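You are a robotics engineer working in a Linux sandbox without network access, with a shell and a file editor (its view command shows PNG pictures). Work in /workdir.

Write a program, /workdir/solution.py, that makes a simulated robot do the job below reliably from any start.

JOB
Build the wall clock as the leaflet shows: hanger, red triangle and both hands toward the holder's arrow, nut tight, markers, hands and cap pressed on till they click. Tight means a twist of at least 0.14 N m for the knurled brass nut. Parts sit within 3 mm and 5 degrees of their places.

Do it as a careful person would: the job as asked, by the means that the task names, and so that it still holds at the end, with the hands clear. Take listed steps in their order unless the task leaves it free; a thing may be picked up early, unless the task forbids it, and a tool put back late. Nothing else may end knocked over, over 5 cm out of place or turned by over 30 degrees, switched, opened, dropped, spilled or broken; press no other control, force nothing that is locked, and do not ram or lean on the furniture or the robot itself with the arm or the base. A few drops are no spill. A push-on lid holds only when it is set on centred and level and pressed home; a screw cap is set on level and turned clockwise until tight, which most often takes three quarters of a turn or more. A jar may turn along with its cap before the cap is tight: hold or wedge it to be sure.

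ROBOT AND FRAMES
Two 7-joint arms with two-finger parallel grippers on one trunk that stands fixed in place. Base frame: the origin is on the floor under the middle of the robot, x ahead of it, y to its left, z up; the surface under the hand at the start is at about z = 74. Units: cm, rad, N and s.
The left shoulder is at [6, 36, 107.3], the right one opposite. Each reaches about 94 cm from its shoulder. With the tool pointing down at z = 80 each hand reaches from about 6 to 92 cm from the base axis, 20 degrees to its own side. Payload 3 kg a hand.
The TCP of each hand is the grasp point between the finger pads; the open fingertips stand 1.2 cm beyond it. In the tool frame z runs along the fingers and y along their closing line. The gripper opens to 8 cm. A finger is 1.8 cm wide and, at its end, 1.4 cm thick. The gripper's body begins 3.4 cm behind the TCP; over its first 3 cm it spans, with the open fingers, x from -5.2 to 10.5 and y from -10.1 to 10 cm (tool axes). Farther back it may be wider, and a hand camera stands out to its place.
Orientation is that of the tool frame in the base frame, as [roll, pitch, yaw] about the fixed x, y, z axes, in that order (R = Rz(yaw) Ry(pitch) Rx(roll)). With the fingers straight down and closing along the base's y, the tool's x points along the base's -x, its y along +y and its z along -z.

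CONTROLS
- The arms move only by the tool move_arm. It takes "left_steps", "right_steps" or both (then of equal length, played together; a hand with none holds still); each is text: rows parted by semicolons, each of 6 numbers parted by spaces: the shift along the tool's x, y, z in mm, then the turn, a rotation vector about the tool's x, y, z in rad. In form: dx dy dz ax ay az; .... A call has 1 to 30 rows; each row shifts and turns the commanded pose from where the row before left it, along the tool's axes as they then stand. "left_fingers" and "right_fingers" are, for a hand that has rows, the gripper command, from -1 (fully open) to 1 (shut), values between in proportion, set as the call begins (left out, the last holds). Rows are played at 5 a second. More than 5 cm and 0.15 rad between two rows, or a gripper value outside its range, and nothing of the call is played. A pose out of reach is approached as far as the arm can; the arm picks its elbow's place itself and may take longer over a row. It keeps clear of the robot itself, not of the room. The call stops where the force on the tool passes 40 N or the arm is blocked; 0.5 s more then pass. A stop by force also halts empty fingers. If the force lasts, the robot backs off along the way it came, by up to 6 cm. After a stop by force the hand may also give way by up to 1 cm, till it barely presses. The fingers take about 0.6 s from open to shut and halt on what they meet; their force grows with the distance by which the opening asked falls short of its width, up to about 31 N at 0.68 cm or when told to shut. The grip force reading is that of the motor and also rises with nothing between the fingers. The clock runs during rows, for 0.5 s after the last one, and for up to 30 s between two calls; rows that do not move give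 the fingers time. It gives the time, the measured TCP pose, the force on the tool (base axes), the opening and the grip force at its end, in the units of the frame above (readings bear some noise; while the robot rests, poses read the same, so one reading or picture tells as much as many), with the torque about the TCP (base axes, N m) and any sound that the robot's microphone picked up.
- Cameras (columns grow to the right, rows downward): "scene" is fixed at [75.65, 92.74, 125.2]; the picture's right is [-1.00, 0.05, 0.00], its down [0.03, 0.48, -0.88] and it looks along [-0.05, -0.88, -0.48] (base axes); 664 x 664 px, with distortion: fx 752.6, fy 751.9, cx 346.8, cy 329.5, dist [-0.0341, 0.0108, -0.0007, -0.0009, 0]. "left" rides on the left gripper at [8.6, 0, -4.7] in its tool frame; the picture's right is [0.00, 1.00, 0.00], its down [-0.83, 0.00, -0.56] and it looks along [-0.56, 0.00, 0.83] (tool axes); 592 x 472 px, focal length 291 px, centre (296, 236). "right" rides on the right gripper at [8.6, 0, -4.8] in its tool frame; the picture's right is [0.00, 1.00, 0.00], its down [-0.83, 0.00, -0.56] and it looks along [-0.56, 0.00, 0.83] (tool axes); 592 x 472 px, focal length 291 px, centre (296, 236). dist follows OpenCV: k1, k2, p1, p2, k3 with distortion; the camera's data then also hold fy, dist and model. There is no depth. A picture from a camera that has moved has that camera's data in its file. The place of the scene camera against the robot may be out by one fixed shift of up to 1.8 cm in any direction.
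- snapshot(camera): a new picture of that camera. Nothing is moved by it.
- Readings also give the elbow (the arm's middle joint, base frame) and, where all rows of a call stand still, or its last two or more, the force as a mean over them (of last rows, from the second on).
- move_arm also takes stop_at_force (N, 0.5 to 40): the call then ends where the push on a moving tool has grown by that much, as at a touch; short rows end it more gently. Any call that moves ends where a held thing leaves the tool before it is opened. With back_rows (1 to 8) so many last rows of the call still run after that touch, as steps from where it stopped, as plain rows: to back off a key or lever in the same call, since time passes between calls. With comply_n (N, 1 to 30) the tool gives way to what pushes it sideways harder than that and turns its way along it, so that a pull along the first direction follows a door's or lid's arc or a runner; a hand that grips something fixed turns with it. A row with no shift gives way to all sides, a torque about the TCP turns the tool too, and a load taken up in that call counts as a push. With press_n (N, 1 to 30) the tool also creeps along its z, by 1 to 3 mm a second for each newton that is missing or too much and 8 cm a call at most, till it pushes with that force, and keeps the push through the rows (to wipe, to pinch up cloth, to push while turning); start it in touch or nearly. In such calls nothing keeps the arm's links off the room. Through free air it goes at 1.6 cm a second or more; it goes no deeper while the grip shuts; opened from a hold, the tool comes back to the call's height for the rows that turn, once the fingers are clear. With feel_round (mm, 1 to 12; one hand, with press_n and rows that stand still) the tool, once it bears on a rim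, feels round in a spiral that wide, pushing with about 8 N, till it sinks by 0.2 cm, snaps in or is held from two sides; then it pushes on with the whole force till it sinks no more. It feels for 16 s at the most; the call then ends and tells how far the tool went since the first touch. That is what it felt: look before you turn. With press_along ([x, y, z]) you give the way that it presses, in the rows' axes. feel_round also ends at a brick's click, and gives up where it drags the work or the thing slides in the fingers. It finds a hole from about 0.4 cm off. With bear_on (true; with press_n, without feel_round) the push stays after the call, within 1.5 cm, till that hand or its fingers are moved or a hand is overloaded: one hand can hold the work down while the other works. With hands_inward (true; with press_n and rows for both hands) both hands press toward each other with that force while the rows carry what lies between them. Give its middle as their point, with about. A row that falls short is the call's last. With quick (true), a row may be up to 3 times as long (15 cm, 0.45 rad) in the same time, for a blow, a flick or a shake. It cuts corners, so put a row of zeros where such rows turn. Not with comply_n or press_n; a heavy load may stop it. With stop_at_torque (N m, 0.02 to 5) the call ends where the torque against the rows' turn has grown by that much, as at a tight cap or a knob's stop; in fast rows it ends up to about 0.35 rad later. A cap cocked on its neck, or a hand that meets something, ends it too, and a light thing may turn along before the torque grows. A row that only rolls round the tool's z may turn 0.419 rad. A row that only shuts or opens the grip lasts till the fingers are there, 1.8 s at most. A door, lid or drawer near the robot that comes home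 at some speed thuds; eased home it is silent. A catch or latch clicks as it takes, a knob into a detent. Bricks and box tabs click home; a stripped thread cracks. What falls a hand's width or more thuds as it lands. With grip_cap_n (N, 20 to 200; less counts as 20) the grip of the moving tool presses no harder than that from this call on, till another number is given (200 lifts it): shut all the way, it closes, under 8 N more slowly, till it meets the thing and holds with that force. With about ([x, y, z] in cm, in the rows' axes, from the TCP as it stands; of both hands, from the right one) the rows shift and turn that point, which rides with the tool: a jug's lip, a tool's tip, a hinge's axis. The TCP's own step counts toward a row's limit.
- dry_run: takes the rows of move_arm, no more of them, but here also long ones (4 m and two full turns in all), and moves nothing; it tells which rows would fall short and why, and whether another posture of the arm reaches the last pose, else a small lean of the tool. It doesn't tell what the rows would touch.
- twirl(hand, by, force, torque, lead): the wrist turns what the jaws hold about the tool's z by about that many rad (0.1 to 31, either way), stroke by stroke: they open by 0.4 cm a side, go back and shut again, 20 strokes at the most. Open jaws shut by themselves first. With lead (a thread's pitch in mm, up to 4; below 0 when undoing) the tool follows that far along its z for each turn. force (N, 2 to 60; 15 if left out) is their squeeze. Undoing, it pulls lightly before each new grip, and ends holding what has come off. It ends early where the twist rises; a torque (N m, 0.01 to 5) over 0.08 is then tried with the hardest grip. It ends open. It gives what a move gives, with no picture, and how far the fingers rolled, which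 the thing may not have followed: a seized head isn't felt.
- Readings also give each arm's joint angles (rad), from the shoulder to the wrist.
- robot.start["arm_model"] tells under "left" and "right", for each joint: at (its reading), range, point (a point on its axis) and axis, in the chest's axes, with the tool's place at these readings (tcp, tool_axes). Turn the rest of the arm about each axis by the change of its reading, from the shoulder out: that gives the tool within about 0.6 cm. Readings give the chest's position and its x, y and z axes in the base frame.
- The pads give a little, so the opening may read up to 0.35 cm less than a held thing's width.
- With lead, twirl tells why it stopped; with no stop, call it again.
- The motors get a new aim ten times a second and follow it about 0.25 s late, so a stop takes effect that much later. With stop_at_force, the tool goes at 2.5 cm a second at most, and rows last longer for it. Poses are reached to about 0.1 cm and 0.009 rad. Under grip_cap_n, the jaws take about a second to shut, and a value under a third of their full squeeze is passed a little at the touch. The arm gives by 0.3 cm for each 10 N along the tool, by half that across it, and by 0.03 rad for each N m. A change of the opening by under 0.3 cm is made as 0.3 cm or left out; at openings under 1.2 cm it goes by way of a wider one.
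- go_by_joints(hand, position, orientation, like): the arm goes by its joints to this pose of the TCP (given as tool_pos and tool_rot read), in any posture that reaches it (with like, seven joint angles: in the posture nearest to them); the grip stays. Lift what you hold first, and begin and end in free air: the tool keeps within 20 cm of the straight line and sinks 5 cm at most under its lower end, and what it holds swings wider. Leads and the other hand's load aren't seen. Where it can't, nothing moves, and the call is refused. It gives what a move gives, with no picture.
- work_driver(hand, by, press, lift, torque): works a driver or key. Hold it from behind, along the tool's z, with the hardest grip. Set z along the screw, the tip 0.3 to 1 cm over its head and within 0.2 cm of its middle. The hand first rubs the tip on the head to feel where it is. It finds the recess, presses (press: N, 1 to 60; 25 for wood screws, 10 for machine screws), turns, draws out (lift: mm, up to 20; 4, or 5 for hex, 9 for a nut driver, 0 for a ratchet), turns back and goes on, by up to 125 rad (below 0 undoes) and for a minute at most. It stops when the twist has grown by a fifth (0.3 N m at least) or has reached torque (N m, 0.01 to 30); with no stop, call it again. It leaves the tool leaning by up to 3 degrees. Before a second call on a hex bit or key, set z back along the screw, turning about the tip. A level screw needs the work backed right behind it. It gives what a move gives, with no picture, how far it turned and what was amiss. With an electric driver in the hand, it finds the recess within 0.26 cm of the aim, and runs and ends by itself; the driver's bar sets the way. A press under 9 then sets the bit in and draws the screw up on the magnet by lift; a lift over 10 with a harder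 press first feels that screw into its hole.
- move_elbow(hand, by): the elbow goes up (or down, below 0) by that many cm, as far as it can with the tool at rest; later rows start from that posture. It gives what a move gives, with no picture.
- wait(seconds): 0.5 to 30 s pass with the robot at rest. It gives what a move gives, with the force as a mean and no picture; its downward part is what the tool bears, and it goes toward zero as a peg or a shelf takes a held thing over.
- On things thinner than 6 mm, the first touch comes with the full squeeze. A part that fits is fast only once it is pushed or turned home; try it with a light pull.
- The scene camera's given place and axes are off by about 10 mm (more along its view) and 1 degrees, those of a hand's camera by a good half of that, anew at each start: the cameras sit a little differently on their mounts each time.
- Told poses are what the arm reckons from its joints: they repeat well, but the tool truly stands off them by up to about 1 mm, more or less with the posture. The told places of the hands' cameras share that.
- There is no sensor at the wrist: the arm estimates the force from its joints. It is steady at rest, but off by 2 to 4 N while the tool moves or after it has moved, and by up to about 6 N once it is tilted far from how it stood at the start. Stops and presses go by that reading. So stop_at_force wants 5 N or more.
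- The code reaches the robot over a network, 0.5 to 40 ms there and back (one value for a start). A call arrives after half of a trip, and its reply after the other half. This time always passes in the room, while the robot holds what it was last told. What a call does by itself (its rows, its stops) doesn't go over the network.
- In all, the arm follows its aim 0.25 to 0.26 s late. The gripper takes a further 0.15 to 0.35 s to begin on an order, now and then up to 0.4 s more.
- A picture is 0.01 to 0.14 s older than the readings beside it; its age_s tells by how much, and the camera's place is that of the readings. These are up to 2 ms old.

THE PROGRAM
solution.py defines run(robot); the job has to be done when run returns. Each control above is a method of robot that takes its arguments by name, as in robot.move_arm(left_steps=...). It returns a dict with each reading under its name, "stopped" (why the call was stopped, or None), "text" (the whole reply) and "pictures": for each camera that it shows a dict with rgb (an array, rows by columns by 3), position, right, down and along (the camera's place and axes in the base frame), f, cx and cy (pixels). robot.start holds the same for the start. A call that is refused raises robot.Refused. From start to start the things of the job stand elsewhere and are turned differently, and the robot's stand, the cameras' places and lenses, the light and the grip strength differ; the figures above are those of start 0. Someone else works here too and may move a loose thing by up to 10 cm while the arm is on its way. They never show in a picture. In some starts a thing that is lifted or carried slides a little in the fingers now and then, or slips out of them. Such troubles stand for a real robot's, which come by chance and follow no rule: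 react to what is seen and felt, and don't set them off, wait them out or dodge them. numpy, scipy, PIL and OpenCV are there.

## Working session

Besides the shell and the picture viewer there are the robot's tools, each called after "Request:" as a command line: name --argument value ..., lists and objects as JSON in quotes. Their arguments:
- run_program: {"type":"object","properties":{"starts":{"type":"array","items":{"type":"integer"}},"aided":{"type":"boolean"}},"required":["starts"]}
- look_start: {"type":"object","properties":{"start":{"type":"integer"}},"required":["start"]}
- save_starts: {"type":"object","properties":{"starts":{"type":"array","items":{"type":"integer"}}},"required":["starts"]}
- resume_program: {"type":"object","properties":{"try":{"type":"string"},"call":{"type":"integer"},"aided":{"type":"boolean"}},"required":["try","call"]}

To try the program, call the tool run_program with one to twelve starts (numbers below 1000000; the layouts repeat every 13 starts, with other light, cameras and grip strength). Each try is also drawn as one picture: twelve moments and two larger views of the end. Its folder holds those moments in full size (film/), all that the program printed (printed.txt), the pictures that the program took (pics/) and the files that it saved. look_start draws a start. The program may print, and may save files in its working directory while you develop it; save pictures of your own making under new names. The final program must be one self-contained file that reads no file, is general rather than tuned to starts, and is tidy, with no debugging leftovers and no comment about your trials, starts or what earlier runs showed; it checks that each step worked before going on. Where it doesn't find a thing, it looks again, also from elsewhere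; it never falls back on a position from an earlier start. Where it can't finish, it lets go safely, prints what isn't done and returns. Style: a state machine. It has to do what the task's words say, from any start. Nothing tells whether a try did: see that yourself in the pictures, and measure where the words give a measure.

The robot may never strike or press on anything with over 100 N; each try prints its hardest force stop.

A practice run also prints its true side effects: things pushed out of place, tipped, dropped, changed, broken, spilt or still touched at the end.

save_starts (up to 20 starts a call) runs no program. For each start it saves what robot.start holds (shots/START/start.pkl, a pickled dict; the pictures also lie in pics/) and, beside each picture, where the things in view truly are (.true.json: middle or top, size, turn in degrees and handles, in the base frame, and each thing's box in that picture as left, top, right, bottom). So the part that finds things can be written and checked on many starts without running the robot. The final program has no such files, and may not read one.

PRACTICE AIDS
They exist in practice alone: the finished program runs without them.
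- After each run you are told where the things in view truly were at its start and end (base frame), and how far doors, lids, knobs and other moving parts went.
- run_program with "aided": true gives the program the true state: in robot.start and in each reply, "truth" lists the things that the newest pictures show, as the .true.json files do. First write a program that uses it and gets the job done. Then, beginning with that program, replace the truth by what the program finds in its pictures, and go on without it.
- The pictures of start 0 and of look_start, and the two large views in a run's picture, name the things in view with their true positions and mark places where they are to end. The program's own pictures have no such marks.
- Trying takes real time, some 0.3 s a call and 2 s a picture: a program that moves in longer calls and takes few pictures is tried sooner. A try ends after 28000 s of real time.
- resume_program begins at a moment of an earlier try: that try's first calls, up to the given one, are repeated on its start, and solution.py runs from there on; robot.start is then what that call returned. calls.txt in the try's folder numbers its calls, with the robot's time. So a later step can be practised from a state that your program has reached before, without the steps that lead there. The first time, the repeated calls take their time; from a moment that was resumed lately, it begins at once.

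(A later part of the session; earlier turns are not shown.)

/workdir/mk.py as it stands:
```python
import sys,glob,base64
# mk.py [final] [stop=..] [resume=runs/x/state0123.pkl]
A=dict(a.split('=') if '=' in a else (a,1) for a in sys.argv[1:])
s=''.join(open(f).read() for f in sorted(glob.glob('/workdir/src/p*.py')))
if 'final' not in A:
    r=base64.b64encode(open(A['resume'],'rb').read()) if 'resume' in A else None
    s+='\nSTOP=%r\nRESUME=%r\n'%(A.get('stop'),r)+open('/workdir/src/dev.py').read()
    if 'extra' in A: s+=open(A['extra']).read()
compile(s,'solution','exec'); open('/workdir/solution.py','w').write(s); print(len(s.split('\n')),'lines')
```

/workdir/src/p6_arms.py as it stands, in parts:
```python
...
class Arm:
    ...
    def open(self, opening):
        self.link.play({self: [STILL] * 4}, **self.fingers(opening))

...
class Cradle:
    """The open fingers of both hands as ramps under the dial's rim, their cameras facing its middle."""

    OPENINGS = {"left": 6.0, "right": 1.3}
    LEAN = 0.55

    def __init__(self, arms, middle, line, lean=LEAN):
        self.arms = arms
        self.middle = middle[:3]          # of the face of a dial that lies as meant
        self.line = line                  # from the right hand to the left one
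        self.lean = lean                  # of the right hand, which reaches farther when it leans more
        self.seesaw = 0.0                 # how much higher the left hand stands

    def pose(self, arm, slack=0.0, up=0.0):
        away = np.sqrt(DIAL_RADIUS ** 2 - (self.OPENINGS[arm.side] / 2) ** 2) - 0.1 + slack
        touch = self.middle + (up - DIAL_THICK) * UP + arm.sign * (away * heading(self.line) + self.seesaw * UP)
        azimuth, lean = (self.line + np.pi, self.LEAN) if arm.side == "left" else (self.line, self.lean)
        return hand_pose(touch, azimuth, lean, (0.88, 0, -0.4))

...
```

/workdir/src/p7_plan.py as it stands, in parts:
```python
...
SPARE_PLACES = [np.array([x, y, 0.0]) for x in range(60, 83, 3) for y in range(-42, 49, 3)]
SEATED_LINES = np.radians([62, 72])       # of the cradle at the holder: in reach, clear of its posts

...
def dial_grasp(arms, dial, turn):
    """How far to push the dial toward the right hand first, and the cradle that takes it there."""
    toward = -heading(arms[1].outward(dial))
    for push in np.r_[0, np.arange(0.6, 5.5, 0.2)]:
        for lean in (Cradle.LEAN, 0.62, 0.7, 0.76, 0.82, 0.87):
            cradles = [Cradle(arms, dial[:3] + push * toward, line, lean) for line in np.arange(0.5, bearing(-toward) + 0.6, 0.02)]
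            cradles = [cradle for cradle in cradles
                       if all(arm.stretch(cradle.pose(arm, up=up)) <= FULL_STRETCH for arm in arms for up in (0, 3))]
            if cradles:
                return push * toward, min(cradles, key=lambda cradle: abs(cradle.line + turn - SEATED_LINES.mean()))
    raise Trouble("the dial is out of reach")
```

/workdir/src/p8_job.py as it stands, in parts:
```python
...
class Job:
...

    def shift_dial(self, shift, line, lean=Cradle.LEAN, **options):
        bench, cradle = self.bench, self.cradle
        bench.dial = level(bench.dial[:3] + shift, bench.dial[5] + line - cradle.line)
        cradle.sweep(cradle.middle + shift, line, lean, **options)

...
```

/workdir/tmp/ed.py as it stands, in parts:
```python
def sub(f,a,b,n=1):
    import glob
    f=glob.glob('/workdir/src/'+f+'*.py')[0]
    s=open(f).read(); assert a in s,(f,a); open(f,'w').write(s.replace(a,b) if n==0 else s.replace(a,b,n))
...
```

```bash
cd /workdir && cat tmp/ed.py && cat > tmp/e.py <<'E'
exec(open('tmp/ed.py').read())
sub('p6','OPENINGS = {"left": 6.0, "right": 1.3}\n    LEAN = 0.55','OPENINGS = {"left": 8.0, "right": 1.3}\n    LEFT_LEAN, RIGHT_LEANS = 0.55, (0.7, 0.76, 0.82, 0.87)')
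sub('p6','line, lean=LEAN):','line, lean=RIGHT_LEANS[0]):')
sub('p6','(self.line + np.pi, self.LEAN)','(self.line + np.pi, self.LEFT_LEAN)')
sub('p7','for lean in (Cradle.LEAN, 0.62, 0.7, 0.76, 0.82, 0.87):','for lean in Cradle.RIGHT_LEANS:')
sub('p7','np.radians([62, 72])','np.radians([62, 69])')
sub('p8','lean=Cradle.LEAN,','lean=Cradle.RIGHT_LEANS[0],')
E
python tmp/e.py && python mk.py && cat src/p4*.py src/p5*.py
```

```text
def sub(f,a,b,n=1):
    import glob
    f=glob.glob('/workdir/src/'+f+'*.py')[0]
    s=open(f).read(); assert a in s,(f,a); open(f,'w').write(s.replace(a,b) if n==0 else s.replace(a,b,n))
def between(f,a,b,new):
    import glob
    f=glob.glob('/workdir/src/'+f+'*.py')[0]
    s=open(f).read(); i=s.index(a); j=s.index(b,i+1) if b else len(s); open(f,'w').write(s[:i]+new+s[j:])
2107 lines
# ------------------------------------------------------------------------------------- vision

CAMERA = np.array([8.6, 0.0, -4.72])                      # nominal mount, in the tool frame
CAMERA_AXES = rotation(0, -0.5974, 0) @ rotation(0, 0, np.pi / 2)
PAD_EDGES = [((0.709, 0.75, 1.094), (0.709, 0.25, 1.094)),            # y counts from the pad's face
             ((0.915, 0.94, -0.35), (0.915, 0.94, 0.65)),
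             ((-0.65, 0.801, -0.613), (0.6, 0.801, -0.613)),
             ((-0.863, 0.25, -0.559), (-0.863, 0.65, -0.559))]

# Hue (degrees), saturation and brightness, once the table has been made neutral and 1 bright.
COLOURS = {
    "wood": ((18, 52), (0.24, 1.0), (0.45, 9)),
    "red": ((-22, 14), (0.3, 1.0), (0.3, 9)),
    "orange": ((12, 31), (0.62, 1.0), (0.3, 9)),
    "brass": ((31, 56), (0.56, 1.0), (0.25, 9)),
    "steel": ((-999, 999), (0.0, 0.2), (0.4, 1.5)),
    "white": ((-999, 999), (0.0, 0.2), (0.75, 9)),
    "black": ((-999, 999), (0.0, 0.45), (0.0, 0.5)),
    "blue": ((175, 270), (0.25, 1.0), (0.1, 9)),
}


def likeness(rgb, colour):
    """How much each pixel is of a colour, from 0 to 1."""
    hue, saturation, value = np.moveaxis(cv2.cvtColor(rgb, cv2.COLOR_RGB2HSV), -1, 0)
    channels = ((hue + 60) % 360 - 60, saturation, value)
    share = 1.0
    for x, (low, high), soft in zip(channels, COLOURS[colour], (5, 0.08, 0.15)):
        share = share * np.clip(1 + np.minimum(x - low, high - x) / soft, 0, 1)
    return share.astype(np.float32)


def table_colour(rgb):
    """The colour of the table, which fills most of an overview."""
    pixels = rgb[:280:3, ::3].reshape(-1, 3).astype(np.float32) + 1
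    colour = np.median(pixels, 0)
    for _ in range(3):
        stray = np.ptp(pixels / colour, axis=1) + 0.3 * np.abs((pixels / colour).mean(1) - 1)
        colour = np.median(pixels[stray < np.median(stray)], 0)
    return colour.astype(np.float32)


class View:
    """A hand camera's picture, with the camera's place corrected by its mount error."""

    def __init__(self, picture, shift, hand, opening, white, mount):
        self.rgb, self.white = np.asarray(picture["rgb"], np.float32) / white, white
        self.hand, self.opening = hand, opening
        self.focal = picture["f"]
        self.centre = np.array([picture["cx"], picture["cy"]]) - 0.5
        self.told_eye = picture["position"] + shift
        u, _, vt = np.linalg.svd(np.array([picture["right"], picture["down"], picture["along"]]).T)
        self.told_axes = u @ vt
        self.offset = (self.told_eye - hand[:3]) @ hand_axes(*hand[3:])
        self.set_mount(mount)
        self.free = self._beside_fingers()

    def set_mount(self, mount):
        self.eye = self.told_eye + self.told_axes @ mount[:3]
        self.axes = self.told_axes @ rotation(*mount[3:6])

    def _beside_fingers(self):
        free = np.zeros(self.rgb.shape[:2], np.uint8)
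        free[3:(432 if self.opening > 3.5 else -3), 3:-3] = 1
        pad = [(x, y, z) for x in (-1.0, 1.0) for y in (0.03, 1.5) for z in (-0.7, 1.25)]
        link = [(x, y, z) for x in (-1.2, 1.3) for y, z in ((0.2, -0.5), (1.5, -0.3), (1.5, -3.4), (4.0, -3.4))]
        return self._blanked(free, [self.from_tool((np.array(body) + [0, self.opening / 2, 0]) * [1, side, 1])
                                    for side in (1, -1) for body in (pad, link)])

    def _blanked(self, free, bodies):
        for corners in bodies:
            cv2.fillConvexPoly(free, cv2.convexHull(np.round(self.project(corners)).astype(np.int32)), 0)
        return free

    def without(self, bodies):
        """The same view, blind to some convex bodies that are given by their corners."""
        view = copy(self)
        view.free = self._blanked(self.free.copy(), bodies)
        return view

    def from_tool(self, points):
        """Base frame places of tool frame points, as the told camera place has them."""
        return (np.asarray(points) - self.offset) @ CAMERA_AXES @ self.told_axes.T + self.told_eye

    def project(self, points):
        seen = (points - self.eye) @ self.axes
        return seen[..., :2] / np.maximum(seen[..., 2:], 0.1) * self.focal + self.centre

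    def cast(self, pixel, z):
        """Where the ray of a pixel meets a level plane."""
        ray = self.axes @ np.r_[(pixel - self.centre) / self.focal, 1.0]
        return self.eye + ray * (z - self.eye[2]) / ray[2]

    def middle(self, z):
        """The middle of what a view straight down shows beyond the fingers, at a height."""
        return self.cast(self.centre - [0, 50], z)

    def scale(self, place):
        """Pixels per cm at a place."""
        return self.focal / max((place[:3] - self.eye) @ self.axes[:, 2], 1.0)

    def sample(self, pixels, image=None):
        pixels = np.asarray(pixels, np.float32)
        return cv2.remap(self.rgb if image is None else image, pixels, None, cv2.INTER_LINEAR)

    def sees(self, pixels):
        return self.sample(pixels[None], self.free)[0] > 0

    def share(self, points, colour):
        """How much the points that are in view are of a colour."""
        pixels = self.project(np.asarray(points))
        pixels = pixels[self.sees(pixels)]
        return float(likeness(self.sample(pixels[None]), colour).mean()) if len(pixels) else 0.0

    def across(self, points, tangents):
        """Pixels of edge points, and the picture's directions across the edges."""
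        pixels = self.project(points)
        along = self.project(points + 0.01 * tangents) - pixels
        normals = np.c_[-along[:, 1], along[:, 0]]
        return pixels, normals / np.maximum(np.linalg.norm(normals, axis=1, keepdims=True), 1e-9)

    def edges(self, pixels, normals, reach, tint=None):
        """The strongest edge within reach of each pixel, and whether there is one."""
        steps = np.arange(-reach - 2, reach + 2.01, 0.5)
        along = np.c_[normals[:, 1], -normals[:, 0]][:, None]
        line = pixels[:, None] + steps[None, :, None] * normals[:, None]
        profile = sum(self.sample(line + k * along) for k in (-0.8, 0, 0.8)) / 3
        slope = 2 * gaussian_filter1d(profile, 1.5, axis=1, order=1)
        strength = np.linalg.norm(slope, axis=2) if tint is None else -slope @ np.array(tint)
        best = np.argmax(strength[:, 4:-4], 1) + 4
        before, peak, after = (strength[np.arange(len(best)), best + k] for k in (-1, 0, 1))
        bend = np.minimum(before - 2 * peak + after, -1e-9)
        found = (peak >= before) & (peak >= after) & (peak > 0.025)
        offset = steps[best] + 0.25 * np.clip((before - after) / bend, -1, 1)
        return pixels + offset[:, None] * normals, found


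def visible_outline(view, shape, pose):
    """A shape's edge points that the view shows: in its frame, as pixels, and their normals."""
    axes = thing_axes(pose)
    points, tangents = shape.outline((view.eye - pose[:3]) @ axes)
    pixels, normals = view.across(points @ axes.T + pose[:3], tangents @ axes.T)
    seen = view.sees(pixels)
    return points[seen], pixels[seen], normals[seen]


def level_grid(middle, span, cell):
    grid = np.arange(-span, span + 1) * cell
    return np.dstack([*np.meshgrid(middle[0] + grid, middle[1] + grid), np.full((len(grid),) * 2, middle[2])])


def match(view, colour, patch, near, radius, yaws=(0.0,), cell=0.25, rim=0.75):
    """Where a level patch of a colour, set off from what is round it, fits best.

    Returns the pose and a score from 0 (no contrast) to 1.
    """
    half = int((np.linalg.norm(patch, axis=1).max() + rim) / cell) + 1
    plane = level_grid(near, int(radius / cell) + half, cell)
    pixels = view.project(plane)
    plan = likeness(view.sample(pixels), colour) * view.sample(pixels, view.free)
    brush = cv2.getStructuringElement(cv2.MORPH_ELLIPSE, (2 * round(rim / cell) + 1,) * 2)
    best = (level(near), -1.0)
    for yaw in yaws:
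        inside = np.zeros((2 * half + 1,) * 2, np.float32)
        corners = np.array(patch)[:, :2] @ rotation(0, 0, yaw)[:2, :2].T / cell + half
        cv2.fillPoly(inside, [np.round(16 * corners).astype(np.int32)], 1.0, shift=4)
        around = cv2.dilate(inside, brush) - inside
        scores = cv2.matchTemplate(plan, inside / inside.sum() - around / around.sum(), cv2.TM_CCORR)
        _, score, _, (column, row) = cv2.minMaxLoc(scores)
        if score > best[1]:
            best = (level(plane[row + half, column + half], yaw), score)
    return best


class Plan:
    """A view laid on a level plane, for trying a part's outline at all shifts at once."""

    def __init__(self, view, part, middle, reach, cell):
        self.eye, self.part, self.middle, self.cell = view.eye, part, middle, cell
        self.margin = int((1.5 * part.extent + 1.5) / cell)
        pixels = view.project(level_grid(middle, reach + self.margin, cell))
        rgb, free = view.sample(pixels), view.sample(pixels, view.free).astype(np.float32)
        dy, dx = np.gradient(cv2.GaussianBlur(rgb, (0, 0), 0.8), axis=(0, 1))
        slopes = np.array([np.linalg.norm(dx * np.cos(a) + dy * np.sin(a), axis=2) for a in np.arange(8) * np.pi / 8])
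        edges = np.clip((slopes - np.roll(slopes, 4, 0)) / (slopes + 0.02), 0, 1)
        maps = np.array([*(edges * free), likeness(rgb, part.colour) * free, free], np.float32)
        self.maps = sliding_window_view(maps, (2 * reach + 1,) * 2, axis=(1, 2))

    def laid(self, points):
        share = (self.middle[2] - self.eye[2]) / (points[:, 2:] - self.eye[2])
        return (self.eye + share * (points - self.eye) - self.middle)[:, :2] / self.cell + self.margin

    def mean(self, layer, spots):
        columns, rows = np.clip(np.round(spots).astype(int), 0, 2 * self.margin).T
        return self.maps[layer, rows, columns].sum(0) / np.maximum(self.maps[-1, rows, columns].sum(0), 0.7 * len(rows))

    def scores(self, pose):
        points, tangents = self.part.shape.outline((self.eye - pose[:3]) @ thing_axes(pose))
        spots = self.laid(on(pose, points))
        along = self.laid(on(pose, points + 0.01 * tangents)) - spots
        across = np.round(np.arctan2(along[:, 0], -along[:, 1]) * 8 / np.pi).astype(int) % 8
        return self.mean(across, spots) * np.minimum(1, 1.4 * self.mean(-2, self.laid(on(pose, self.part.skin))))


def scan(views, part, poses, radius):
    """Which of some poses near each other, shifted by up to a radius, fits edges and colour best.

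    Returns the pose and a score from 0 to 1.
    """
    middle = np.mean([on(pose, part.skin).mean(0) for pose in poses], 0)
    cell = 1 / min(views[0].scale(middle), 16)
    reach = int(radius / cell) + 1
    plans = [Plan(view, part, middle, reach, cell) for view in views]
    best = (poses[0], -1.0)
    for pose in poses:
        _, score, _, corner = cv2.minMaxLoc(np.mean([plan.scores(pose) for plan in plans], 0))
        if score > best[1]:
            best = (moved(pose, np.r_[(np.array(corner) - reach) * cell, 0]), score)
    return best


def snap(view, shape, pose, radius):
    """Shifts a pose, by up to a radius, to where its outline lies on the most edges."""
    _, pixels, normals = visible_outline(view, shape, pose)
    if len(pixels) < 8:
        return pose
    smooth = cv2.GaussianBlur(view.rgb, (0, 0), 0.8)
    reach = max(2, int(radius * view.scale(pose)))
    shifts = np.mgrid[-reach:reach + 1, -reach:reach + 1].reshape(2, -1).T
    shifts = shifts[np.linalg.norm(shifts, axis=1) <= reach]
    spots = pixels[None] + shifts[:, None]
    slope = view.sample(spots + 0.7 * normals, smooth) - view.sample(spots - 0.7 * normals, smooth)
    score = np.sqrt(np.linalg.norm(slope, axis=2)).mean(1)
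    return moved(pose, view.cast(view.project(pose[:3]) + shifts[np.argmax(score)], pose[2]) - pose[:3])


def softened(misses, width):
    """Misses shrunk beyond a width, so that stray edges weigh little in a least squares fit."""
    return np.sign(misses) * width * np.sqrt(np.log1p((misses / width) ** 2))


def fit(views, shape, pose, spread, reach=(4, 2.5, 1.5, 1.5)):
    """Lays a shape's outline on the edges in some views.

    spread tells how far each number of the pose may be off (0 holds it).  Returns the pose
    and the share of the outline that was found.
    """
    start, spread = np.array(pose, float), np.array(spread, float)
    loose = spread > 0
    numbers, support = start.copy(), 0.0
    for pixels_off in reach:
        sightings, expected = [], 0
        for view in views:
            points, pixels, normals = visible_outline(view, shape, numbers)
            if len(points):
                grain = max(1.0, view.scale(start) / 20)      # from close by, half a millimetre counts as a pixel
                edge, found = view.edges(pixels, normals, pixels_off * grain, shape.tint)
                sightings.append((view, points[found], edge[found], normals[found] / grain))
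                expected += len(points)
        if sum(len(sighting[1]) for sighting in sightings) < 10:
            return start, 0.0

        def misses(change):
            numbers[loose] = start[loose] + change * spread[loose]
            off = np.concatenate([((view.project(on(numbers, points)) - edge) * normals).sum(1)
                                  for view, points, edge, normals in sightings])
            return np.r_[softened(off, max(0.7, pixels_off / 2.5)), change]

        result = least_squares(misses, (numbers - start)[loose] / spread[loose], xtol=1e-4, ftol=1e-4)
        support = np.count_nonzero(np.abs(misses(result.x)[:-loose.sum()]) < 0.73) / expected
    return numbers, support


# ----------------------------------------------------------------------------- finding things

HALF_TURN = np.radians(np.arange(-90, 90, 3))
ROUGH = (8, 5, 3, 2)                                      # edge reaches from a coarse match on


def find_board(view, face, near, radius, heights=(0.0,)):
    """A wooden board with its top at the height of near; its yaw is known up to half a turn."""
    pose, score = max((match(view, "wood", face, near[:3] + height * UP, radius, HALF_TURN)
                       for height in heights), key=lambda found: found[1])
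    pose, support = fit([view], Shape(WARM).polygon(face, 0, count=20), pose,
                        (1, 1, 0.05 + np.ptp(heights), 0, 0, 0.1), (5, 3, 2))
    return pose if score > 0.7 and support > 0.6 else None


def find_holder(view, near, radius):
    """The holder, with its x along the arrow, in the view of a camera not yet calibrated."""
    pose = find_board(view, HOLDER_FACE, near, radius, heights=(-2, -1, 0, 1, 2))
    if pose is None:
        return None
    for candidate in (pose, pose + [0, 0, 0, 0, 0, np.pi]):
        if view.share(on(candidate, ARROW), "red") > 0.3:
            return level(candidate, wrap(candidate[5]))
    return None


def find_dial(view, near, radius):
    """The dial without markers, its face at about the height of near."""
    pose, score = match(view, "blue", circle(DIAL_RADIUS), near, radius, rim=1.0)
    if score < 0.3:
        return None
    pose = snap(view, Shape().ring(DIAL_RADIUS, 0, count=90), pose, 2.0)
    rings = np.vstack([HOLES[k] + circle(0.75) for k in GOLD_HOLES])
    triangle = np.array([(4.7, 0.5, 0), (4.7, -0.5, 0), (4.7, 0, 0), (5.2, 0, 0), (5.7, 0, 0)])
    poses = [level(pose, yaw) for yaw in np.radians(np.arange(-180, 180, 1.5))]
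    pose = max(poses, key=lambda p: view.share(on(p, rings), "wood") + view.share(on(p, triangle), "red"))
    pose, support = fit([view], dial_shape(bare=True), pose, (1, 1, 1, 0.01, 0.01, 0.1), (2.5, 2, 1.5, 1.5))
    return pose if support > 0.5 and view.share(on(pose, triangle), "red") > 0.2 else None


def find_movement(view, near, radius):
    """Roughly where the movement stands on its foot, at the height of near."""
    pose, score = match(view, "black", MOVEMENT_FACE, near[:3] + 1.6 * UP, radius, HALF_TURN[15:45], 0.15, 0.9)
    pose = snap(view, MOVEMENT.shape, moved(pose, up=-1.6), 1.2)
    pose, support = fit([view], MOVEMENT.shape, pose, (1, 1, 0.3, 0, 0, 0.3), ROUGH)
    return pose if score > 0.5 and support > 0.5 else None


def face_hanger(views, pose):
    """Turns the movement's pose by quarter turns till its x points at the hanger."""
    poses = [pose + [0, 0, 0, 0, 0, k * np.pi / 2] for k in range(4)]
    evidence = []
    for candidate in poses:
        seen = []
        for view in views:
            _, pixels, normals = visible_outline(view, HANGER, candidate)
            steps = np.arange(-3, 3.1, 0.5)[None, :, None] * normals[:, None]
            if len(pixels):
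                profile = view.sample(pixels[:, None] + steps, cv2.GaussianBlur(view.rgb, (0, 0), 1.0))
                seen.extend(np.linalg.norm(profile[:, 3:] - profile[:, :-3], axis=2).max(1))
        evidence.append(np.percentile(seen, 40) if seen else 0.0)
    runner_up, best = np.argsort(evidence)[-2:]
    return poses[best] if evidence[best] > 1.6 * evidence[runner_up] else None


def find_stock(view, tray, near, radius):
    """A tray's pose, and by kind the poses of the parts that wait in their places on it."""
    pose = find_board(view, rectangle(*tray.size), near, radius)
    if pose is None:
        return None
    ways = []
    for way in (pose, pose + [0, 0, 0, 0, 0, np.pi]):
        found = {part: [scan([view], part, [level(place, way[5])], 0.4) for place in on(way, part.slots)]
                 for part in SMALL_PARTS if part.tray is tray}
        ways.append((way, {part: [p for p, score in own if score > 0.25] for part, own in found.items()}))
    return max(ways, key=lambda way: sum(map(len, way[1].values())))


def resting_poses(part, place, fine=False):
    """The ways in which a part can lie on level ground, with its middle over a place."""
    spins = np.arange(0, np.pi / 2 if part.body else TURN, 0.07 if fine else 0.2)
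    poses = [level(place)] if part.pin else []            # with its pin in a hole
    for tilt in part.rests:
        if np.sin(tilt) < 0.1:
            turns = [(spin, 0) for spin in spins] if part.blade else [(0, 0)]
        elif part.body:
            turns = [(way, spin) for way in np.arange(0, TURN, np.pi / 4) for spin in np.arange(0, 1.5, 0.26)]
        else:
            turns = [(way, spin * np.pi / 2) for way in np.arange(0, TURN, np.pi / (24 if fine else 12))
                     for spin in ((1, -1) if part.blade else (0,))]
        for way, spin in turns:
            axes = rotation(0, 0, way) @ rotation(0, tilt, 0) @ rotation(0, 0, spin)
            middle = axes[:, 2] * min(part.height, MOVEMENT_TOP) / 2
            poses.append(thing_pose(place[:3] - [middle[0], middle[1], (part.hull @ axes[2]).min()], axes))
    return poses


def measure(views, part, pose):
    """Measures a part that may have shifted; its height and tilt change only if the edges ask for it."""
    best, support = fit(views, part.shape, pose, (0.08, 0.08, 0, 0, 0, 0.05 * bool(part.blade)), (3, 2, 1.5))
    margin = 0.12 if gap(best, pose) < 0.15 else 0.0
    for start in (pose, snap(views[0], part.shape, pose, 0.7)):
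        other, share = fit(views, part.shape, start, (0.3, 0.3, 0.3, 0.15, 0.15, 0.15 * bool(part.blade)), ROUGH)
        if share > support + margin:
            best, support, margin = other, share, 0.0
    return best, support


def find_on_seat(views, part, seat, anyhow=False):
    """A part's pose on its seat; with anyhow also where it has stuck on its way there, or turned."""
    heights = np.arange(0, part.entry + 0.1, 0.15) if anyhow else part.resting + np.array([0, 0.15, 0.3])
    turns = np.arange(-31, 32) * 0.1 if anyhow and part.blade else [0]
    pose, score = scan(views, part, [seat + [0, 0, height, 0, 0, turn] for height in heights for turn in turns], 0.1)
    pose, support = fit(views, part.shape, pose, (0.05, 0.05, 0.15, 0.05, 0.05, 0.1 * bool(part.blade)))
    return pose if score > 0.2 and support > 0.45 else None


def finger_edges(opening):
    """Points and tangents, in the tool frame, on the edges of the dark finger pads."""
    share = np.linspace(0, 1, 6)[:, None]
    points, tangents = [], []
    for side in (1, -1):
        for start, end in np.array(PAD_EDGES) + [0, opening / 2, 0]:
            points.append((start + share * (end - start)) * [1, side, 1])
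            tangents.append(np.tile((end - start) * [side, 1, side], (len(share), 1)))
    return np.vstack(points), np.vstack(tangents)


def calibrate(views, holder, mount):
    """Finds a camera's mount error, and the holder's pose, from the holder's and the pads' edges.

    Returns both, and the share of those edges that they explain.
    """
    numbers, offset = np.r_[mount, holder], np.mean([view.offset for view in views], 0)
    for view in views:
        view.offset = offset
    for holder_reach, pad_reach in ((3, 0), (1.6, 0), (0.8, 0), (0.3, 0), (0.2, 10), (0.2, 5), (0.15, 3), (0.15, 2)):
        sightings, expected = [], 0
        for view in views:
            view.set_mount(numbers)
            points, pixels, normals = visible_outline(view, HOLDER, numbers[6:])
            reach = max(2.0, holder_reach * view.scale(numbers[6:]))
            if len(points):
                edge, found = view.edges(pixels, normals, reach, WARM)
                sightings.append((view, True, points[found], edge[found], normals[found], reach))
                expected += len(points)
            if pad_reach:
                points, tangents = finger_edges(view.opening)
                points, ahead = view.from_tool(points), view.from_tool(points + tangents)
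                pixels, normals = view.across(points, ahead - points)
                edge, found = view.edges(pixels, normals, pad_reach, DARK)
                sightings.append((view, False, points[found], edge[found], normals[found], pad_reach))
                expected += len(points)

        def misses(trial):
            parts = []
            for view, of_holder, points, edge, normals, reach in sightings:
                view.set_mount(trial)
                off = ((view.project(on(trial[6:], points) if of_holder else points) - edge) * normals).sum(1)
                parts.append(softened(off * (0.5 if of_holder else 1.0), max(0.3, reach / 7)))
            return np.concatenate(parts)

        numbers = least_squares(misses, numbers, x_scale=[1, 1, 1, 0.03, 0.03, 0.03] * 2, ftol=1e-5).x
    return numbers[:6], numbers[6:], np.count_nonzero(np.abs(misses(numbers)) < 0.45) / expected
```

Request:
run_program --starts '[14,15,16,18,19,21]' --aided true

```text
start 14: the program ran to its end; ended at 1115 s after 675 calls; force stops 1, the hardest at 40 N; side effects: none; picture: runs/031_start14/film.png
truly, at the start (base frame, cm): clock movement middle [87.0, 35.8, 77.4], turned -45.0 degrees; red rubber spacer middle [85.9, -9.3, 75.8], turned -97.0 degrees; blue resin dial middle [64.6, 37.0, 80.5], turned -92.0 degrees; steel washer middle [85.1, -15.3, 75.7], turned -97.0 degrees; knurled brass nut middle [84.4, -21.2, 75.2], turned -97.0 degrees; large gold marker middle [64.7, -8.1, 75.6], turned -85.0 degrees; large gold marker middle [65.0, -12.3, 75.6], turned -85.0 degrees; large gold marker middle [69.1, -7.8, 75.6], turned -85.0 degrees; large gold marker middle [69.4, -12.0, 75.6], turned -85.0 degrees; small white marker middle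 [65.4, -16.5, 75.6], turned -85.0 degrees; small white marker middle [65.7, -20.7, 75.6], turned -85.0 degrees; small white marker middle [66.0, -24.9, 75.6], turned -85.0 degrees; small white marker middle [66.4, -29.1, 75.6], turned -85.0 degrees; small white marker middle [69.7, -16.1, 75.6], turned -85.0 degrees; small white marker middle [70.1, -20.3, 75.6], turned -85.0 degrees; small white marker middle [70.4, -24.5, 75.6], turned -85.0 degrees
truly, at the end (base frame, cm): clock movement middle [74.2, 15.0, 78.3], turned -89.0 degrees; blue resin dial middle [73.0, 15.0, 77.8], turned -89.0 degrees; steel washer middle [73.0, 15.0, 78.4], turned -75.0 degrees; knurled brass nut middle [73.0, 15.0, 78.9], turned -123.0 degrees; large gold marker middle [80.8, 15.1, 78.5], turned -59.0 degrees; large gold marker middle [73.1, 7.2, 78.5], turned -70.0 degrees; large gold marker middle [72.9, 22.8, 78.5], turned -53.0 degrees; large gold marker middle [65.2, 14.9, 78.5], turned -60.0 degrees; small white marker middle [79.7, 19.0, 78.6], turned -58.0 degrees; small white marker middle [79.9, 11.1, 78.6], turned -63.0 degrees; small white marker middle [77.0, 8.3, 78.6], turned -57.0 degrees; small white marker middle [66.6, -7.6, 76.3], turned 55.0 degrees; small white marker middle [76.9, 21.8, 78.6], turned -49.0 degrees; small white marker middle [69.1, 21.7, 78.6], turned -58.0 degrees; small white marker middle [69.2, 8.2, 78.6], turned -55.0 degrees; small white marker middle [70.7, -28.7, 75.6], turned -85.0 degrees
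aligning the dial: the right arm was stopped: stopped in row 9 (right hand): the force on the tool changed by as much as was asked; the commanded pose
aligning the dial: the hands were stopped: stopped in row 5 (right hand): the force on the tool passed its limit at 40 N (the readings are from after 
white marker: the right arm was stopped: stopped in row 15 (right hand): the held thing left the tool; the commanded pose is now the measured one
white marker: the white marker is no longer where it was
white marker: the white marker is no longer where it was
white marker: the white marker is no longer where it was
white marker: the white marker is no longer where it was
white marker: the white marker is no longer where it was
white marker: the white marker is no longer where it was
white marker: the white marker is no longer where it was
white marker: the white marker is no longer where it was
white marker: the white marker is no longer where it was
not done: white marker, white marker, pressing the white markers, hour hand, minute hand, cap, last inspection

start 15: the program ran to its end; ended at 458 s after 231 calls; force stops 0; side effects: none; picture: runs/031_start15/film.png
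truly, at the start (base frame, cm): clock movement middle [86.8, 37.9, 77.4], turned -18.0 degrees; red rubber spacer middle [84.8, -3.5, 75.8], turned -88.0 degrees; blue resin dial middle [66.9, 44.7, 80.5], turned -129.0 degrees; steel washer middle [85.0, -9.5, 75.7], turned -88.0 degrees; knurled brass nut middle [85.2, -15.5, 75.2], turned -88.0 degrees; large gold marker middle [60.4, -0.5, 75.6], turned -91.0 degrees; large gold marker middle [60.3, -4.7, 75.6], turned -91.0 degrees; large gold marker middle [64.8, -0.6, 75.6], turned -91.0 degrees; large gold marker middle [64.7, -4.8, 75.6], turned -91.0 degrees; small white marker middle [60.3, -8.9, 75.6], turned -91.0 degrees; small white marker middle [60.2, -13.1, 75.6], turned -91.0 degrees; small white marker middle [60.1, -17.3, 75.6], turned -91.0 degrees; small white marker middle [60.0, -21.5, 75.6], turned -91.0 degrees; small white marker middle [64.7, -9.0, 75.6], turned -91.0 degrees; small white marker middle [64.6, -13.2, 75.6], turned -91.0 degrees; small white marker middle [64.5, -17.4, 75.6], turned -91.0 degrees
truly, at the end (base frame, cm): clock movement middle [61.2, -4.5, 79.8], turned -92.0 degrees; red rubber spacer middle [84.8, -3.5, 75.8], turned -88.0 degrees; blue resin dial middle [66.9, 44.7, 80.5], turned -129.0 degrees; steel washer middle [85.0, -9.5, 75.7], turned -88.0 degrees; knurled brass nut middle [85.2, -15.5, 75.2], turned -88.0 degrees; large gold marker middle [60.4, -0.5, 75.6], turned -91.0 degrees; large gold marker middle [64.8, -0.6, 75.6], turned -91.0 degrees; large gold marker middle [64.7, -4.8, 75.6], turned -91.0 degrees; small white marker middle [60.3, -8.9, 75.6], turned -91.0 degrees; small white marker middle [60.2, -13.1, 75.6], turned -91.0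 degrees; small white marker middle [60.1, -17.3, 75.6], turned -91.0 degrees; small white marker middle [60.0, -21.5, 75.6], turned -91.0 degrees; small white marker middle [64.7, -9.0, 75.6], turned -91.0 degrees; small white marker middle [64.6, -13.2, 75.6], turned -91.0 degrees; small white marker middle [64.5, -17.4, 75.6], turned -91.0 degrees; small white marker middle [64.4, -21.6, 75.6], turned -91.0 degrees
movement: the movement is no longer where it was
movement: the movement does not go on
movement: the movement does not go on
movement: the right arm fell short
movement: the movement is no longer where it was
movement: the movement is no longer where it was
movement: the movement is no longer where it was
movement: the movement is no longer where it was
movement: the movement is no longer where it was
not done: movement, red spacer, dial, washer, nut, running the nut down, aligning the dial, tightening the nut, gold marker, gold marker, gold marker,

start 16: the program ran to its end; ended at 1193 s after 814 calls; force stops 3, the hardest at 40 N; side effects: none; picture: runs/031_start16/film.png
truly, at the start (base frame, cm): clock movement middle [81.7, 41.7, 77.4], turned -7.0 degrees; red rubber spacer middle [84.6, -0.6, 75.8], turned -93.0 degrees; blue resin dial middle [61.0, 40.0, 80.5], turned -135.0 degrees; steel washer middle [84.2, -6.6, 75.7], turned -93.0 degrees; knurled brass nut middle [83.9, -12.6, 75.2], turned -93.0 degrees; large gold marker middle [65.1, -1.4, 75.6], turned -102.0 degrees; large gold marker middle [64.2, -5.5, 75.6], turned -102.0 degrees; large gold marker middle [69.4, -2.3, 75.6], turned -102.0 degrees; large gold marker middle [68.5, -6.4, 75.6], turned -102.0 degrees; small white marker middle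 [63.4, -9.6, 75.6], turned -102.0 degrees; small white marker middle [62.5, -13.7, 75.6], turned -102.0 degrees; small white marker middle [61.6, -17.8, 75.6], turned -102.0 degrees; small white marker middle [60.8, -21.9, 75.6], turned -102.0 degrees; small white marker middle [67.7, -10.5, 75.6], turned -102.0 degrees; small white marker middle [66.8, -14.6, 75.6], turned -102.0 degrees; small white marker middle [65.9, -18.7, 75.6], turned -102.0 degrees
truly, at the end (base frame, cm): clock movement middle [74.2, 15.0, 78.3], turned -88.0 degrees; blue resin dial middle [72.9, 15.0, 77.8], turned -89.0 degrees; steel washer middle [72.9, 15.0, 78.4], turned -73.0 degrees; knurled brass nut middle [73.0, 15.0, 78.9], turned -106.0 degrees; large gold marker middle [80.7, 15.2, 78.5], turned -88.0 degrees; large gold marker middle [73.1, 7.2, 78.5], turned -99.0 degrees; large gold marker middle [72.8, 22.8, 78.5], turned -83.0 degrees; large gold marker middle [65.1, 14.9, 78.5], turned -76.0 degrees; small white marker middle [79.6, 19.1, 78.6], turned -73.0 degrees; small white marker middle [62.5, -13.7, 75.6], turned -102.0 degrees; small white marker middle [61.6, -17.8, 75.6], turned -102.0 degrees; small white marker middle [60.8, -21.9, 75.6], turned -102.0 degrees; small white marker middle [71.6, 33.0, 74.9], turned -68.0 degrees; small white marker middle [66.8, -14.6, 75.6], turned -102.0 degrees; small white marker middle [65.9, -18.7, 75.6], turned -102.0 degrees; small white marker middle [65.1, -22.9, 75.6], turned -102.0 degrees
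red spacer: the red spacer is not in the fingers
red spacer: the red spacer is not in the fingers
dial: the hands were stopped: stopped in row 4 (right hand): the force on the tool passed its limit at 40 N (the readings are from after the stop); th
dial: the hands were stopped: stopped in row 3 (right hand): the force on the tool passed its limit at 40 N (the readings are from after the stop); th
dial: the hands were stopped: stopped in row 3 (right hand): the force on the tool passed its limit at 40 N (the readings are from after the stop); th
white marker: the white marker does not go on
white marker: the white marker does not go on
white marker: the white marker does not go on
white marker: the white marker has turned in the fingers
white marker: the white marker does not go on
white marker: the white marker does not go on
white marker: the white marker does not go on
not done: white marker, white marker, white marker, white marker, white marker, white marker, white marker, pressing the white markers, hour hand, min

start 18: the program ran to its end; ended at 657 s after 367 calls; force stops 9, the hardest at 40 N; side effects: none; picture: runs/031_start18/film.png
truly, at the start (base frame, cm): clock movement middle [86.9, 34.6, 77.4], turned -16.0 degrees; red rubber spacer middle [84.6, -5.6, 75.8], turned -91.0 degrees; blue resin dial middle [64.2, 39.2, 80.5], turned -129.0 degrees; steel washer middle [84.5, -11.6, 75.7], turned -91.0 degrees; knurled brass nut middle [84.5, -17.6, 75.2], turned -91.0 degrees; large gold marker middle [59.1, -1.3, 75.6], turned -87.0 degrees; large gold marker middle [59.3, -5.5, 75.6], turned -87.0 degrees; large gold marker middle [63.5, -1.1, 75.6], turned -87.0 degrees; large gold marker middle [63.7, -5.3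, 75.6], turned -87.0 degrees; small white marker middle [59.5, -9.7, 75.6], turned -87.0 degrees; small white marker middle [59.8, -13.9, 75.6], turned -87.0 degrees; small white marker middle [60.0, -18.1, 75.6], turned -87.0 degrees; small white marker middle [60.2, -22.3, 75.6], turned -87.0 degrees; small white marker middle [63.9, -9.5, 75.6], turned -87.0 degrees; small white marker middle [64.1, -13.7, 75.6], turned -87.0 degrees; small white marker middle [64.4, -17.9, 75.6], turned -87.0 degrees
truly, at the end (base frame, cm): clock movement middle [74.2, 15.0, 78.3], turned -90.0 degrees; blue resin dial middle [73.1, 14.9, 77.8], turned -89.0 degrees; steel washer middle [73.1, 14.9, 78.4], turned -84.0 degrees; knurled brass nut middle [73.0, 15.0, 78.9], turned -10.0 degrees; large gold marker middle [59.1, -1.3, 75.6], turned -87.0 degrees; large gold marker middle [59.3, -5.5, 75.6], turned -87.0 degrees; large gold marker middle [63.5, -1.1, 75.6], turned -87.0 degrees; large gold marker middle [63.7, -5.3, 75.6], turned -87.0 degrees; small white marker middle [59.5, -9.7, 75.6], turned -87.0 degrees; small white marker middle [59.8, -13.9, 75.6], turned -87.0 degrees; small white marker middle [60.0, -18.1, 75.6], turned -87.0 degrees; small white marker middle [60.2, -22.3, 75.6], turned -87.0 degrees; small white marker middle [63.9, -9.5, 75.6], turned -87.0 degrees; small white marker middle [64.1, -13.7, 75.6], turned -87.0 degrees; small white marker middle [64.4, -17.9, 75.6], turned -87.0 degrees; small white marker middle [64.6, -22.1, 75.6], turned -87.0 degrees
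aligning the dial: the hands were stopped: stopped in row 2 (right hand): the force on the tool passed its limit at 40 N (the readings are from after 
aligning the dial: the hands were stopped: stopped in row 2 (right hand): the force on the tool passed its limit at 40 N (the readings are from after 
aligning the dial: the hands were stopped: stopped in row 3 (right hand): the force on the tool passed its limit at 40 N (the readings are from after 
aligning the dial: the hands were stopped: stopped in row 3 (right hand): the force on the tool passed its limit at 40 N (the readings are from after 
aligning the dial: the hands were stopped: stopped in row 4 (right hand): the force on the tool passed its limit at 40 N (the readings are from after 
aligning the dial: the hands were stopped: stopped in row 2 (right hand): the force on the tool passed its limit at 40 N (the readings are from after 
aligning the dial: the hands were stopped: stopped in row 5 (right hand): the force on the tool passed its limit at 40 N (the readings are from after 
aligning the dial: the hands were stopped: stopped in row 2 (right hand): the force on the tool passed its limit at 40 N (the readings are from after 
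aligning the dial: the hands were stopped: stopped in row 3 (right hand): the force on the tool passed its limit at 40 N (the readings are from after 
aligning the dial: the hands were stopped: stopped in row 3 (right hand): the force on the tool changed by as much as was asked; the commanded pose no
not done: aligning the dial, tightening the nut, gold marker, gold marker, gold marker, gold marker, pressing the gold markers, white marker, white ma

start 19: the program ran to its end; ended at 1564 s after 1029 calls; force stops 0; side effects: none; picture: runs/031_start19/film.png
truly, at the start (base frame, cm): clock movement middle [88.9, 35.9, 77.4], turned -14.0 degrees; red rubber spacer middle [81.8, -10.6, 75.8], turned -93.0 degrees; blue resin dial middle [62.0, 43.3, 80.5], turned -105.0 degrees; steel washer middle [81.5, -16.6, 75.7], turned -93.0 degrees; knurled brass nut middle [81.2, -22.6, 75.2], turned -93.0 degrees; large gold marker middle [59.7, -4.2, 75.6], turned -83.0 degrees; large gold marker middle [60.2, -8.4, 75.6], turned -83.0 degrees; large gold marker middle [64.1, -3.7, 75.6], turned -83.0 degrees; large gold marker middle [64.6, -7.9, 75.6], turned -83.0 degrees; small white marker middle [60.7, -12.6, 75.6], turned -83.0 degrees; small white marker middle [61.2, -16.8, 75.6], turned -83.0 degrees; small white marker middle [61.7, -20.9, 75.6], turned -83.0 degrees; small white marker middle [62.1, -25.1, 75.6], turned -83.0 degrees; small white marker middle [65.1, -12.1, 75.6], turned -83.0 degrees; small white marker middle [65.5, -16.3, 75.6], turned -83.0 degrees; small white marker middle [66.0, -20.4, 75.6], turned -83.0 degrees
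truly, at the end (base frame, cm): blue resin dial middle [73.0, 15.1, 77.8], turned -92.0 degrees; knurled brass nut middle [73.1, 15.1, 78.9], turned -102.0 degrees; large gold marker middle [80.8, 14.9, 78.5], turned -60.0 degrees; large gold marker middle [72.8, 7.3, 78.5], turned -71.0 degrees; large gold marker middle [73.3, 22.9, 78.5], turned -55.0 degrees; large gold marker middle [65.2, 15.4, 78.5], turned -61.0 degrees; small white marker middle [80.0, 18.6, 79.2], turned -160.0 degrees; small white marker middle [79.7, 11.0, 78.5], turned -63.0 degrees; small white marker middle [76.7, 8.3, 78.5], turned -71.0 degrees; small white marker middle [66.4, 19.2, 78.5], turned -67.0 degrees; small white marker middle [77.1, 21.8, 78.5], turned -57.0 degrees; small white marker middle [69.3, 22.0, 78.5], turned -64.0 degrees; small white marker middle [68.9, 8.5, 78.5], turned -71.0 degrees; small white marker middle [66.2, 11.4, 78.5], turned -52.0 degrees; short hour hand middle [74.9, 14.6, 79.8], turned -106.0 degrees; long minute hand middle [75.9, 15.0, 80.7], turned -91.0 degrees
nut: the right arm was stopped: stopped in row 15 (right hand): the held thing left the tool; the commanded pose is now the measured one
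white marker: the white marker does not go on
white marker: the white marker does not go on
white marker: the white marker does not go on
white marker: the white marker does not go on
white marker: the white marker has turned in the fingers
pressing the white markers: a marker did not click
pressing the white markers: a marker did not click
last inspection: a white marker is not on its seat
the clock is built

start 21: the program ran to its end; ended at 1067 s after 666 calls; force stops 1, the hardest at 40 N; side effects: none; picture: runs/031_start21/film.png
truly, at the start (base frame, cm): clock movement middle [86.3, 35.2, 77.4], turned -55.0 degrees; red rubber spacer middle [84.1, -6.6, 75.8], turned -93.0 degrees; blue resin dial middle [66.0, 41.6, 80.5], turned -99.0 degrees; steel washer middle [83.8, -12.6, 75.7], turned -93.0 degrees; knurled brass nut middle [83.5, -18.6, 75.2], turned -93.0 degrees; large gold marker middle [59.5, -5.1, 75.6], turned -74.0 degrees; large gold marker middle [60.7, -9.1, 75.6], turned -74.0 degrees; large gold marker middle [63.8, -3.9, 75.6], turned -74.0 degrees; large gold marker middle [64.9, -7.9, 75.6], turned -74.0 degrees; small white marker middle [61.9, -13.2, 75.6], turned -74.0 degrees; small white marker middle [63.1, -17.2, 75.6], turned -74.0 degrees; small white marker middle [64.3, -21.2, 75.6], turned -74.0 degrees; small white marker middle [65.5, -25.3, 75.6], turned -74.0 degrees; small white marker middle [66.1, -11.9, 75.6], turned -74.0 degrees; small white marker middle [67.3, -16.0, 75.6], turned -74.0 degrees; small white marker middle [68.5, -20.0, 75.6], turned -74.0 degrees
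truly, at the end (base frame, cm): blue resin dial middle [73.0, 15.0, 77.8], turned -91.0 degrees; knurled brass nut middle [73.0, 15.0, 78.9], turned -107.0 degrees; large gold marker middle [80.8, 14.9, 78.5], turned -43.0 degrees; large gold marker middle [72.8, 7.2, 78.5], turned -71.0 degrees; large gold marker middle [73.1, 22.8, 78.5], turned -54.0 degrees; large gold marker middle [65.2, 15.1, 78.5], turned -61.0 degrees; small white marker middle [79.8, 18.8, 78.5], turned -42.0 degrees; small white marker middle [79.7, 11.0, 78.5], turned -48.0 degrees; small white marker middle [76.8, 8.2, 78.5], turned -57.0 degrees; small white marker middle [66.3, 19.0, 78.5], turned -47.0 degrees; small white marker middle [77.0, 21.7, 78.5], turned -40.0 degrees; small white marker middle [69.2, 21.8, 78.5], turned -48.0 degrees; small white marker middle [69.0, 8.3, 78.5], turned -55.0 degrees; small white marker middle [66.1, 11.2, 78.5], turned -51.0 degrees; short hour hand middle [74.9, 14.9, 79.8], turned -91.0 degrees; long minute hand middle [75.9, 15.0, 80.7], turned -90.0 degrees
aligning the dial: the hands were stopped: stopped in row 3 (right hand): the force on the tool passed its limit at 40 N (the readings are from after 
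the clock is built
```

```bash
cd /workdir && f=runs/031_start18/log.txt; n=$(grep -n "STATE turn_dial" $f | head -1 | cut -d: -f1); sed -n "$((n-5)),$((n+48))p" $f | cut -c1-190
```

```text
   #216 l 5 [73.08 14.94 10.94] F [0.7 0.3 1.1] tz -0.14 op 3.19 0.1
STATE check_dial aligning the dial call 216 t 392.5
   #217 l 6 [73.34 15.09 16.36] F [0.5 0.6 0.4] tz -0.19 op 3.19 0.1
   LOOK v070 left [73.34 15.09 16.42 11.57 11.57  0.09]
   FIT check_dial [70] [73.09 14.95  4.37  0.02 -0.08  0.56] d [-0.01 -0.08 -0.    0.02 -0.01  1.15] 0.99 T dial [73.1, 14.9, 77.8] -89.0 0
STATE turn_dial aligning the dial call 218 t 394.2
   #219 l 30 [75.25 23.05 10.89] F [ 0.4 -1.2  2.3] tz -0.14 op 7.99 0.0 left=-1.0
   #220 l 9 [77.37 24.33  7.45] F [ 1.2 -0.4  1.3] tz -0.2 op 7.99 0.1 left=-1.0
   LOOK v071 left [ 77.37  24.33   7.51 245.18  31.51   0.21]
   FIT sight_dial [71] [73.04 14.96  4.39 -0.05 -0.07  0.6 ] d [-0.01 -0.01  0.09 -0.05 -0.07  0.04] 0.95 T spacer [73.0, 15.0, 77.1] -75.0 0
   #222 l 12 [77.37 24.37  2.46] F [ 1.2 -0.3  2.1] tz -0.25 op 7.99 0.1 stop_at_force=12
      err [-0.02 -0.    0.02 -0.32  0.    0.21]
   #223 r 20 [68.58  4.65  7.31] F [0.4 0.4 2.8] tz -0.1 op 1.24 0.0 right=0.68
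   LOOK v072 right [68.56  4.81  7.38 65.2  39.82  0.09]
   FIT sight_dial [72] [73.05 14.97  4.4   0.1  -0.06  0.48] d [-0.02 -0.05  0.1   0.1  -0.06 -0.08] 0.94 T spacer [73.0, 15.0, 77.1] -75.0 0
   #225 r 11 [68.53  4.62  2.44] F [0.3 1.7 5.5] tz -0.25 op 1.24 0.1 stop_at_force=12
      err [ 0.02 -0.07  0.08  0.22  0.29  0.21]
   LOOK v073 left [ 77.38  24.36   2.5  245.18  31.51   0.21]
   FIT sight_dial [73] [73.03 15.    4.41 -0.16 -0.04  0.56] d [-0.03 -0.02  0.11 -0.16 -0.04 -0.  ] 0.93 T spacer [73.0, 15.0, 77.1] -75.0 0
   LOOK v074 right [68.51  4.78  2.51 65.72 40.39  0.21]
   FIT sight_dial [74] [73.03 14.98  4.44  0.27 -0.18  0.49] d [ 0.03 -0.06  0.14  0.27 -0.18 -0.07] 0.94 T spacer [73.0, 15.0, 77.1] -75.0 0
   #228 l 3 [77.26 24.35  2.59] F [ 0.9 -1.2  0.6] tz -0.2 op 7.99 0.0
   #228 r 3 [68.63  4.66  2.45] F [ 0.  -0.5  6.1] tz -0.17 op 1.24 0.1
   #229 l 8 [77.15 24.23  2.44] F [ 0.8 -0.9  0.6] tz -0.26 op 7.99 0.0 stop_at_force=14 STOP stopped in row 2 (right hand): the force on the tool passed its limit at 40 N (the readings are 
   #229 r 8 [68.78  4.74  2.43] F [-0.7  1.9  3.5] tz -0.32 op 1.27 0.5 stop_at_force=14 STOP stopped in row 2 (right hand): the force on the tool passed its limit at 40 N (the readings are 
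PRINT aligning the dial: the hands were stopped: stopped in row 2 (right hand): the force on the tool passed its limit at 40 N (the readings are from after the stop); the commanded pose is n
STATE recover aligning the dial call 229 t 416.8
   #230 l 7 [77.87 25.98  9.43] F [ 0.9 -1.2  0.4] tz 0.02 op 7.99 0.2
   #231 r 7 [67.92  2.61  9.07] F [-0.5  1.2 -0.2] tz -0.39 op 1.24 0.1
STATE check_dial aligning the dial call 231 t 420.6
   #232 r 21 [ 49.89 -50.11  27.94] F [2.4 1.  1.9] tz -0.18 op 1.24 0.0
   #233 l 8 [73.   14.79 16.37] F [ 1.4 -0.5  1.5] tz -0.11 op 7.99 0.0
   LOOK v075 left [ 73.    14.79  16.43 246.73  11.4   -0.03]
   FIT check_dial [75] [73.07 15.    4.38 -0.03  0.01  0.59] d [-0.02  0.05  0.08 -0.03  0.01  0.07] 0.97 T spacer [73.0, 15.0, 77.1] -75.0 0
STATE turn_dial aligning the dial call 234 t 427.5
   #235 l 8 [77.36 24.42  7.42] F [2.1 0.5 1.8] tz -0.34 op 7.99 0.0 left=-1.0
   LOOK v076 left [ 77.36  24.42   7.48 245.69  31.57  -0.21]
   FIT sight_dial [76] [73.09 14.98  4.38 -0.04 -0.07  0.59] d [-0.03 -0.    0.08 -0.04 -0.07 -0.  ] 0.95 T dial [73.1, 14.9, 77.8] -89.0 0
   #237 l 11 [77.37 24.45  2.47] F [ 1.4 -0.7  0.9] tz -0.28 op 7.99 0.1 stop_at_force=12
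      err [ 0.    0.02  0.03 -0.09 -0.11  0.32]
   #238 r 20 [68.38  4.75  7.36] F [0.1 2.2 1.8] tz -0.23 op 1.24 0.1 right=0.68
   LOOK v077 right [68.36  4.91  7.43 65.43 39.94  0.38]
   FIT sight_dial [77] [73.06 14.97  4.41  0.12 -0.06  0.5 ] d [-0.01 -0.03  0.11  0.12 -0.06 -0.09] 0.95 T spacer [73.0, 15.0, 77.1] -75.0 0
   #240 r 12 [68.48  4.71  2.41] F [0.  0.1 3.9] tz -0.26 op 1.24 0.3 stop_at_force=12
      err [-0.01 -0.03  0.05 -0.53  0.17  0.21]
   LOOK v078 left [ 77.37  24.44   2.55 245.41  31.4    0.32]
   FIT sight_dial [78] [73.06 15.01  4.39 -0.19 -0.05  0.57] d [-0.02 -0.02  0.09 -0.19 -0.05 -0.02] 0.92 T spacer [73.0, 15.0, 77.1] -75.0 0
   LOOK v079 right [68.46  4.87  2.48 64.97 40.28  0.21]
   FIT sight_dial [79] [73.05 14.96  4.43  0.28 -0.19  0.47] d [ 0.02 -0.02  0.13  0.28 -0.19 -0.12] 0.93 T spacer [73.0, 15.0, 77.1] -75.0 0
   #243 l 3 [77.34 24.41  2.48] F [ 1.2 -0.6  0.8] tz -0.27 op 7.99 0.2 STOP stopped in row 2 (right hand): the force on the tool passed its limit at 40 N (the readings are from after the st
   #243 r 3 [68.52  4.7   2.41] F [1.8 2.6 1.4] tz -0.27 op 1.24 0.3 STOP stopped in row 2 (right hand): the force on the tool passed its limit at 40 N (the readings are from after the stop)
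PRINT aligning the dial: the hands were stopped: stopped in row 2 (right hand): the force on the tool passed its limit at 40 N (the readings are from after the stop); the commanded pose is n
STATE recover aligning the dial call 243 t 441.0
   #244 l 7 [78.13 26.08  9.45] F [ 0.  -0.8  1.1] tz -0.34 op 7.99 0.0
```

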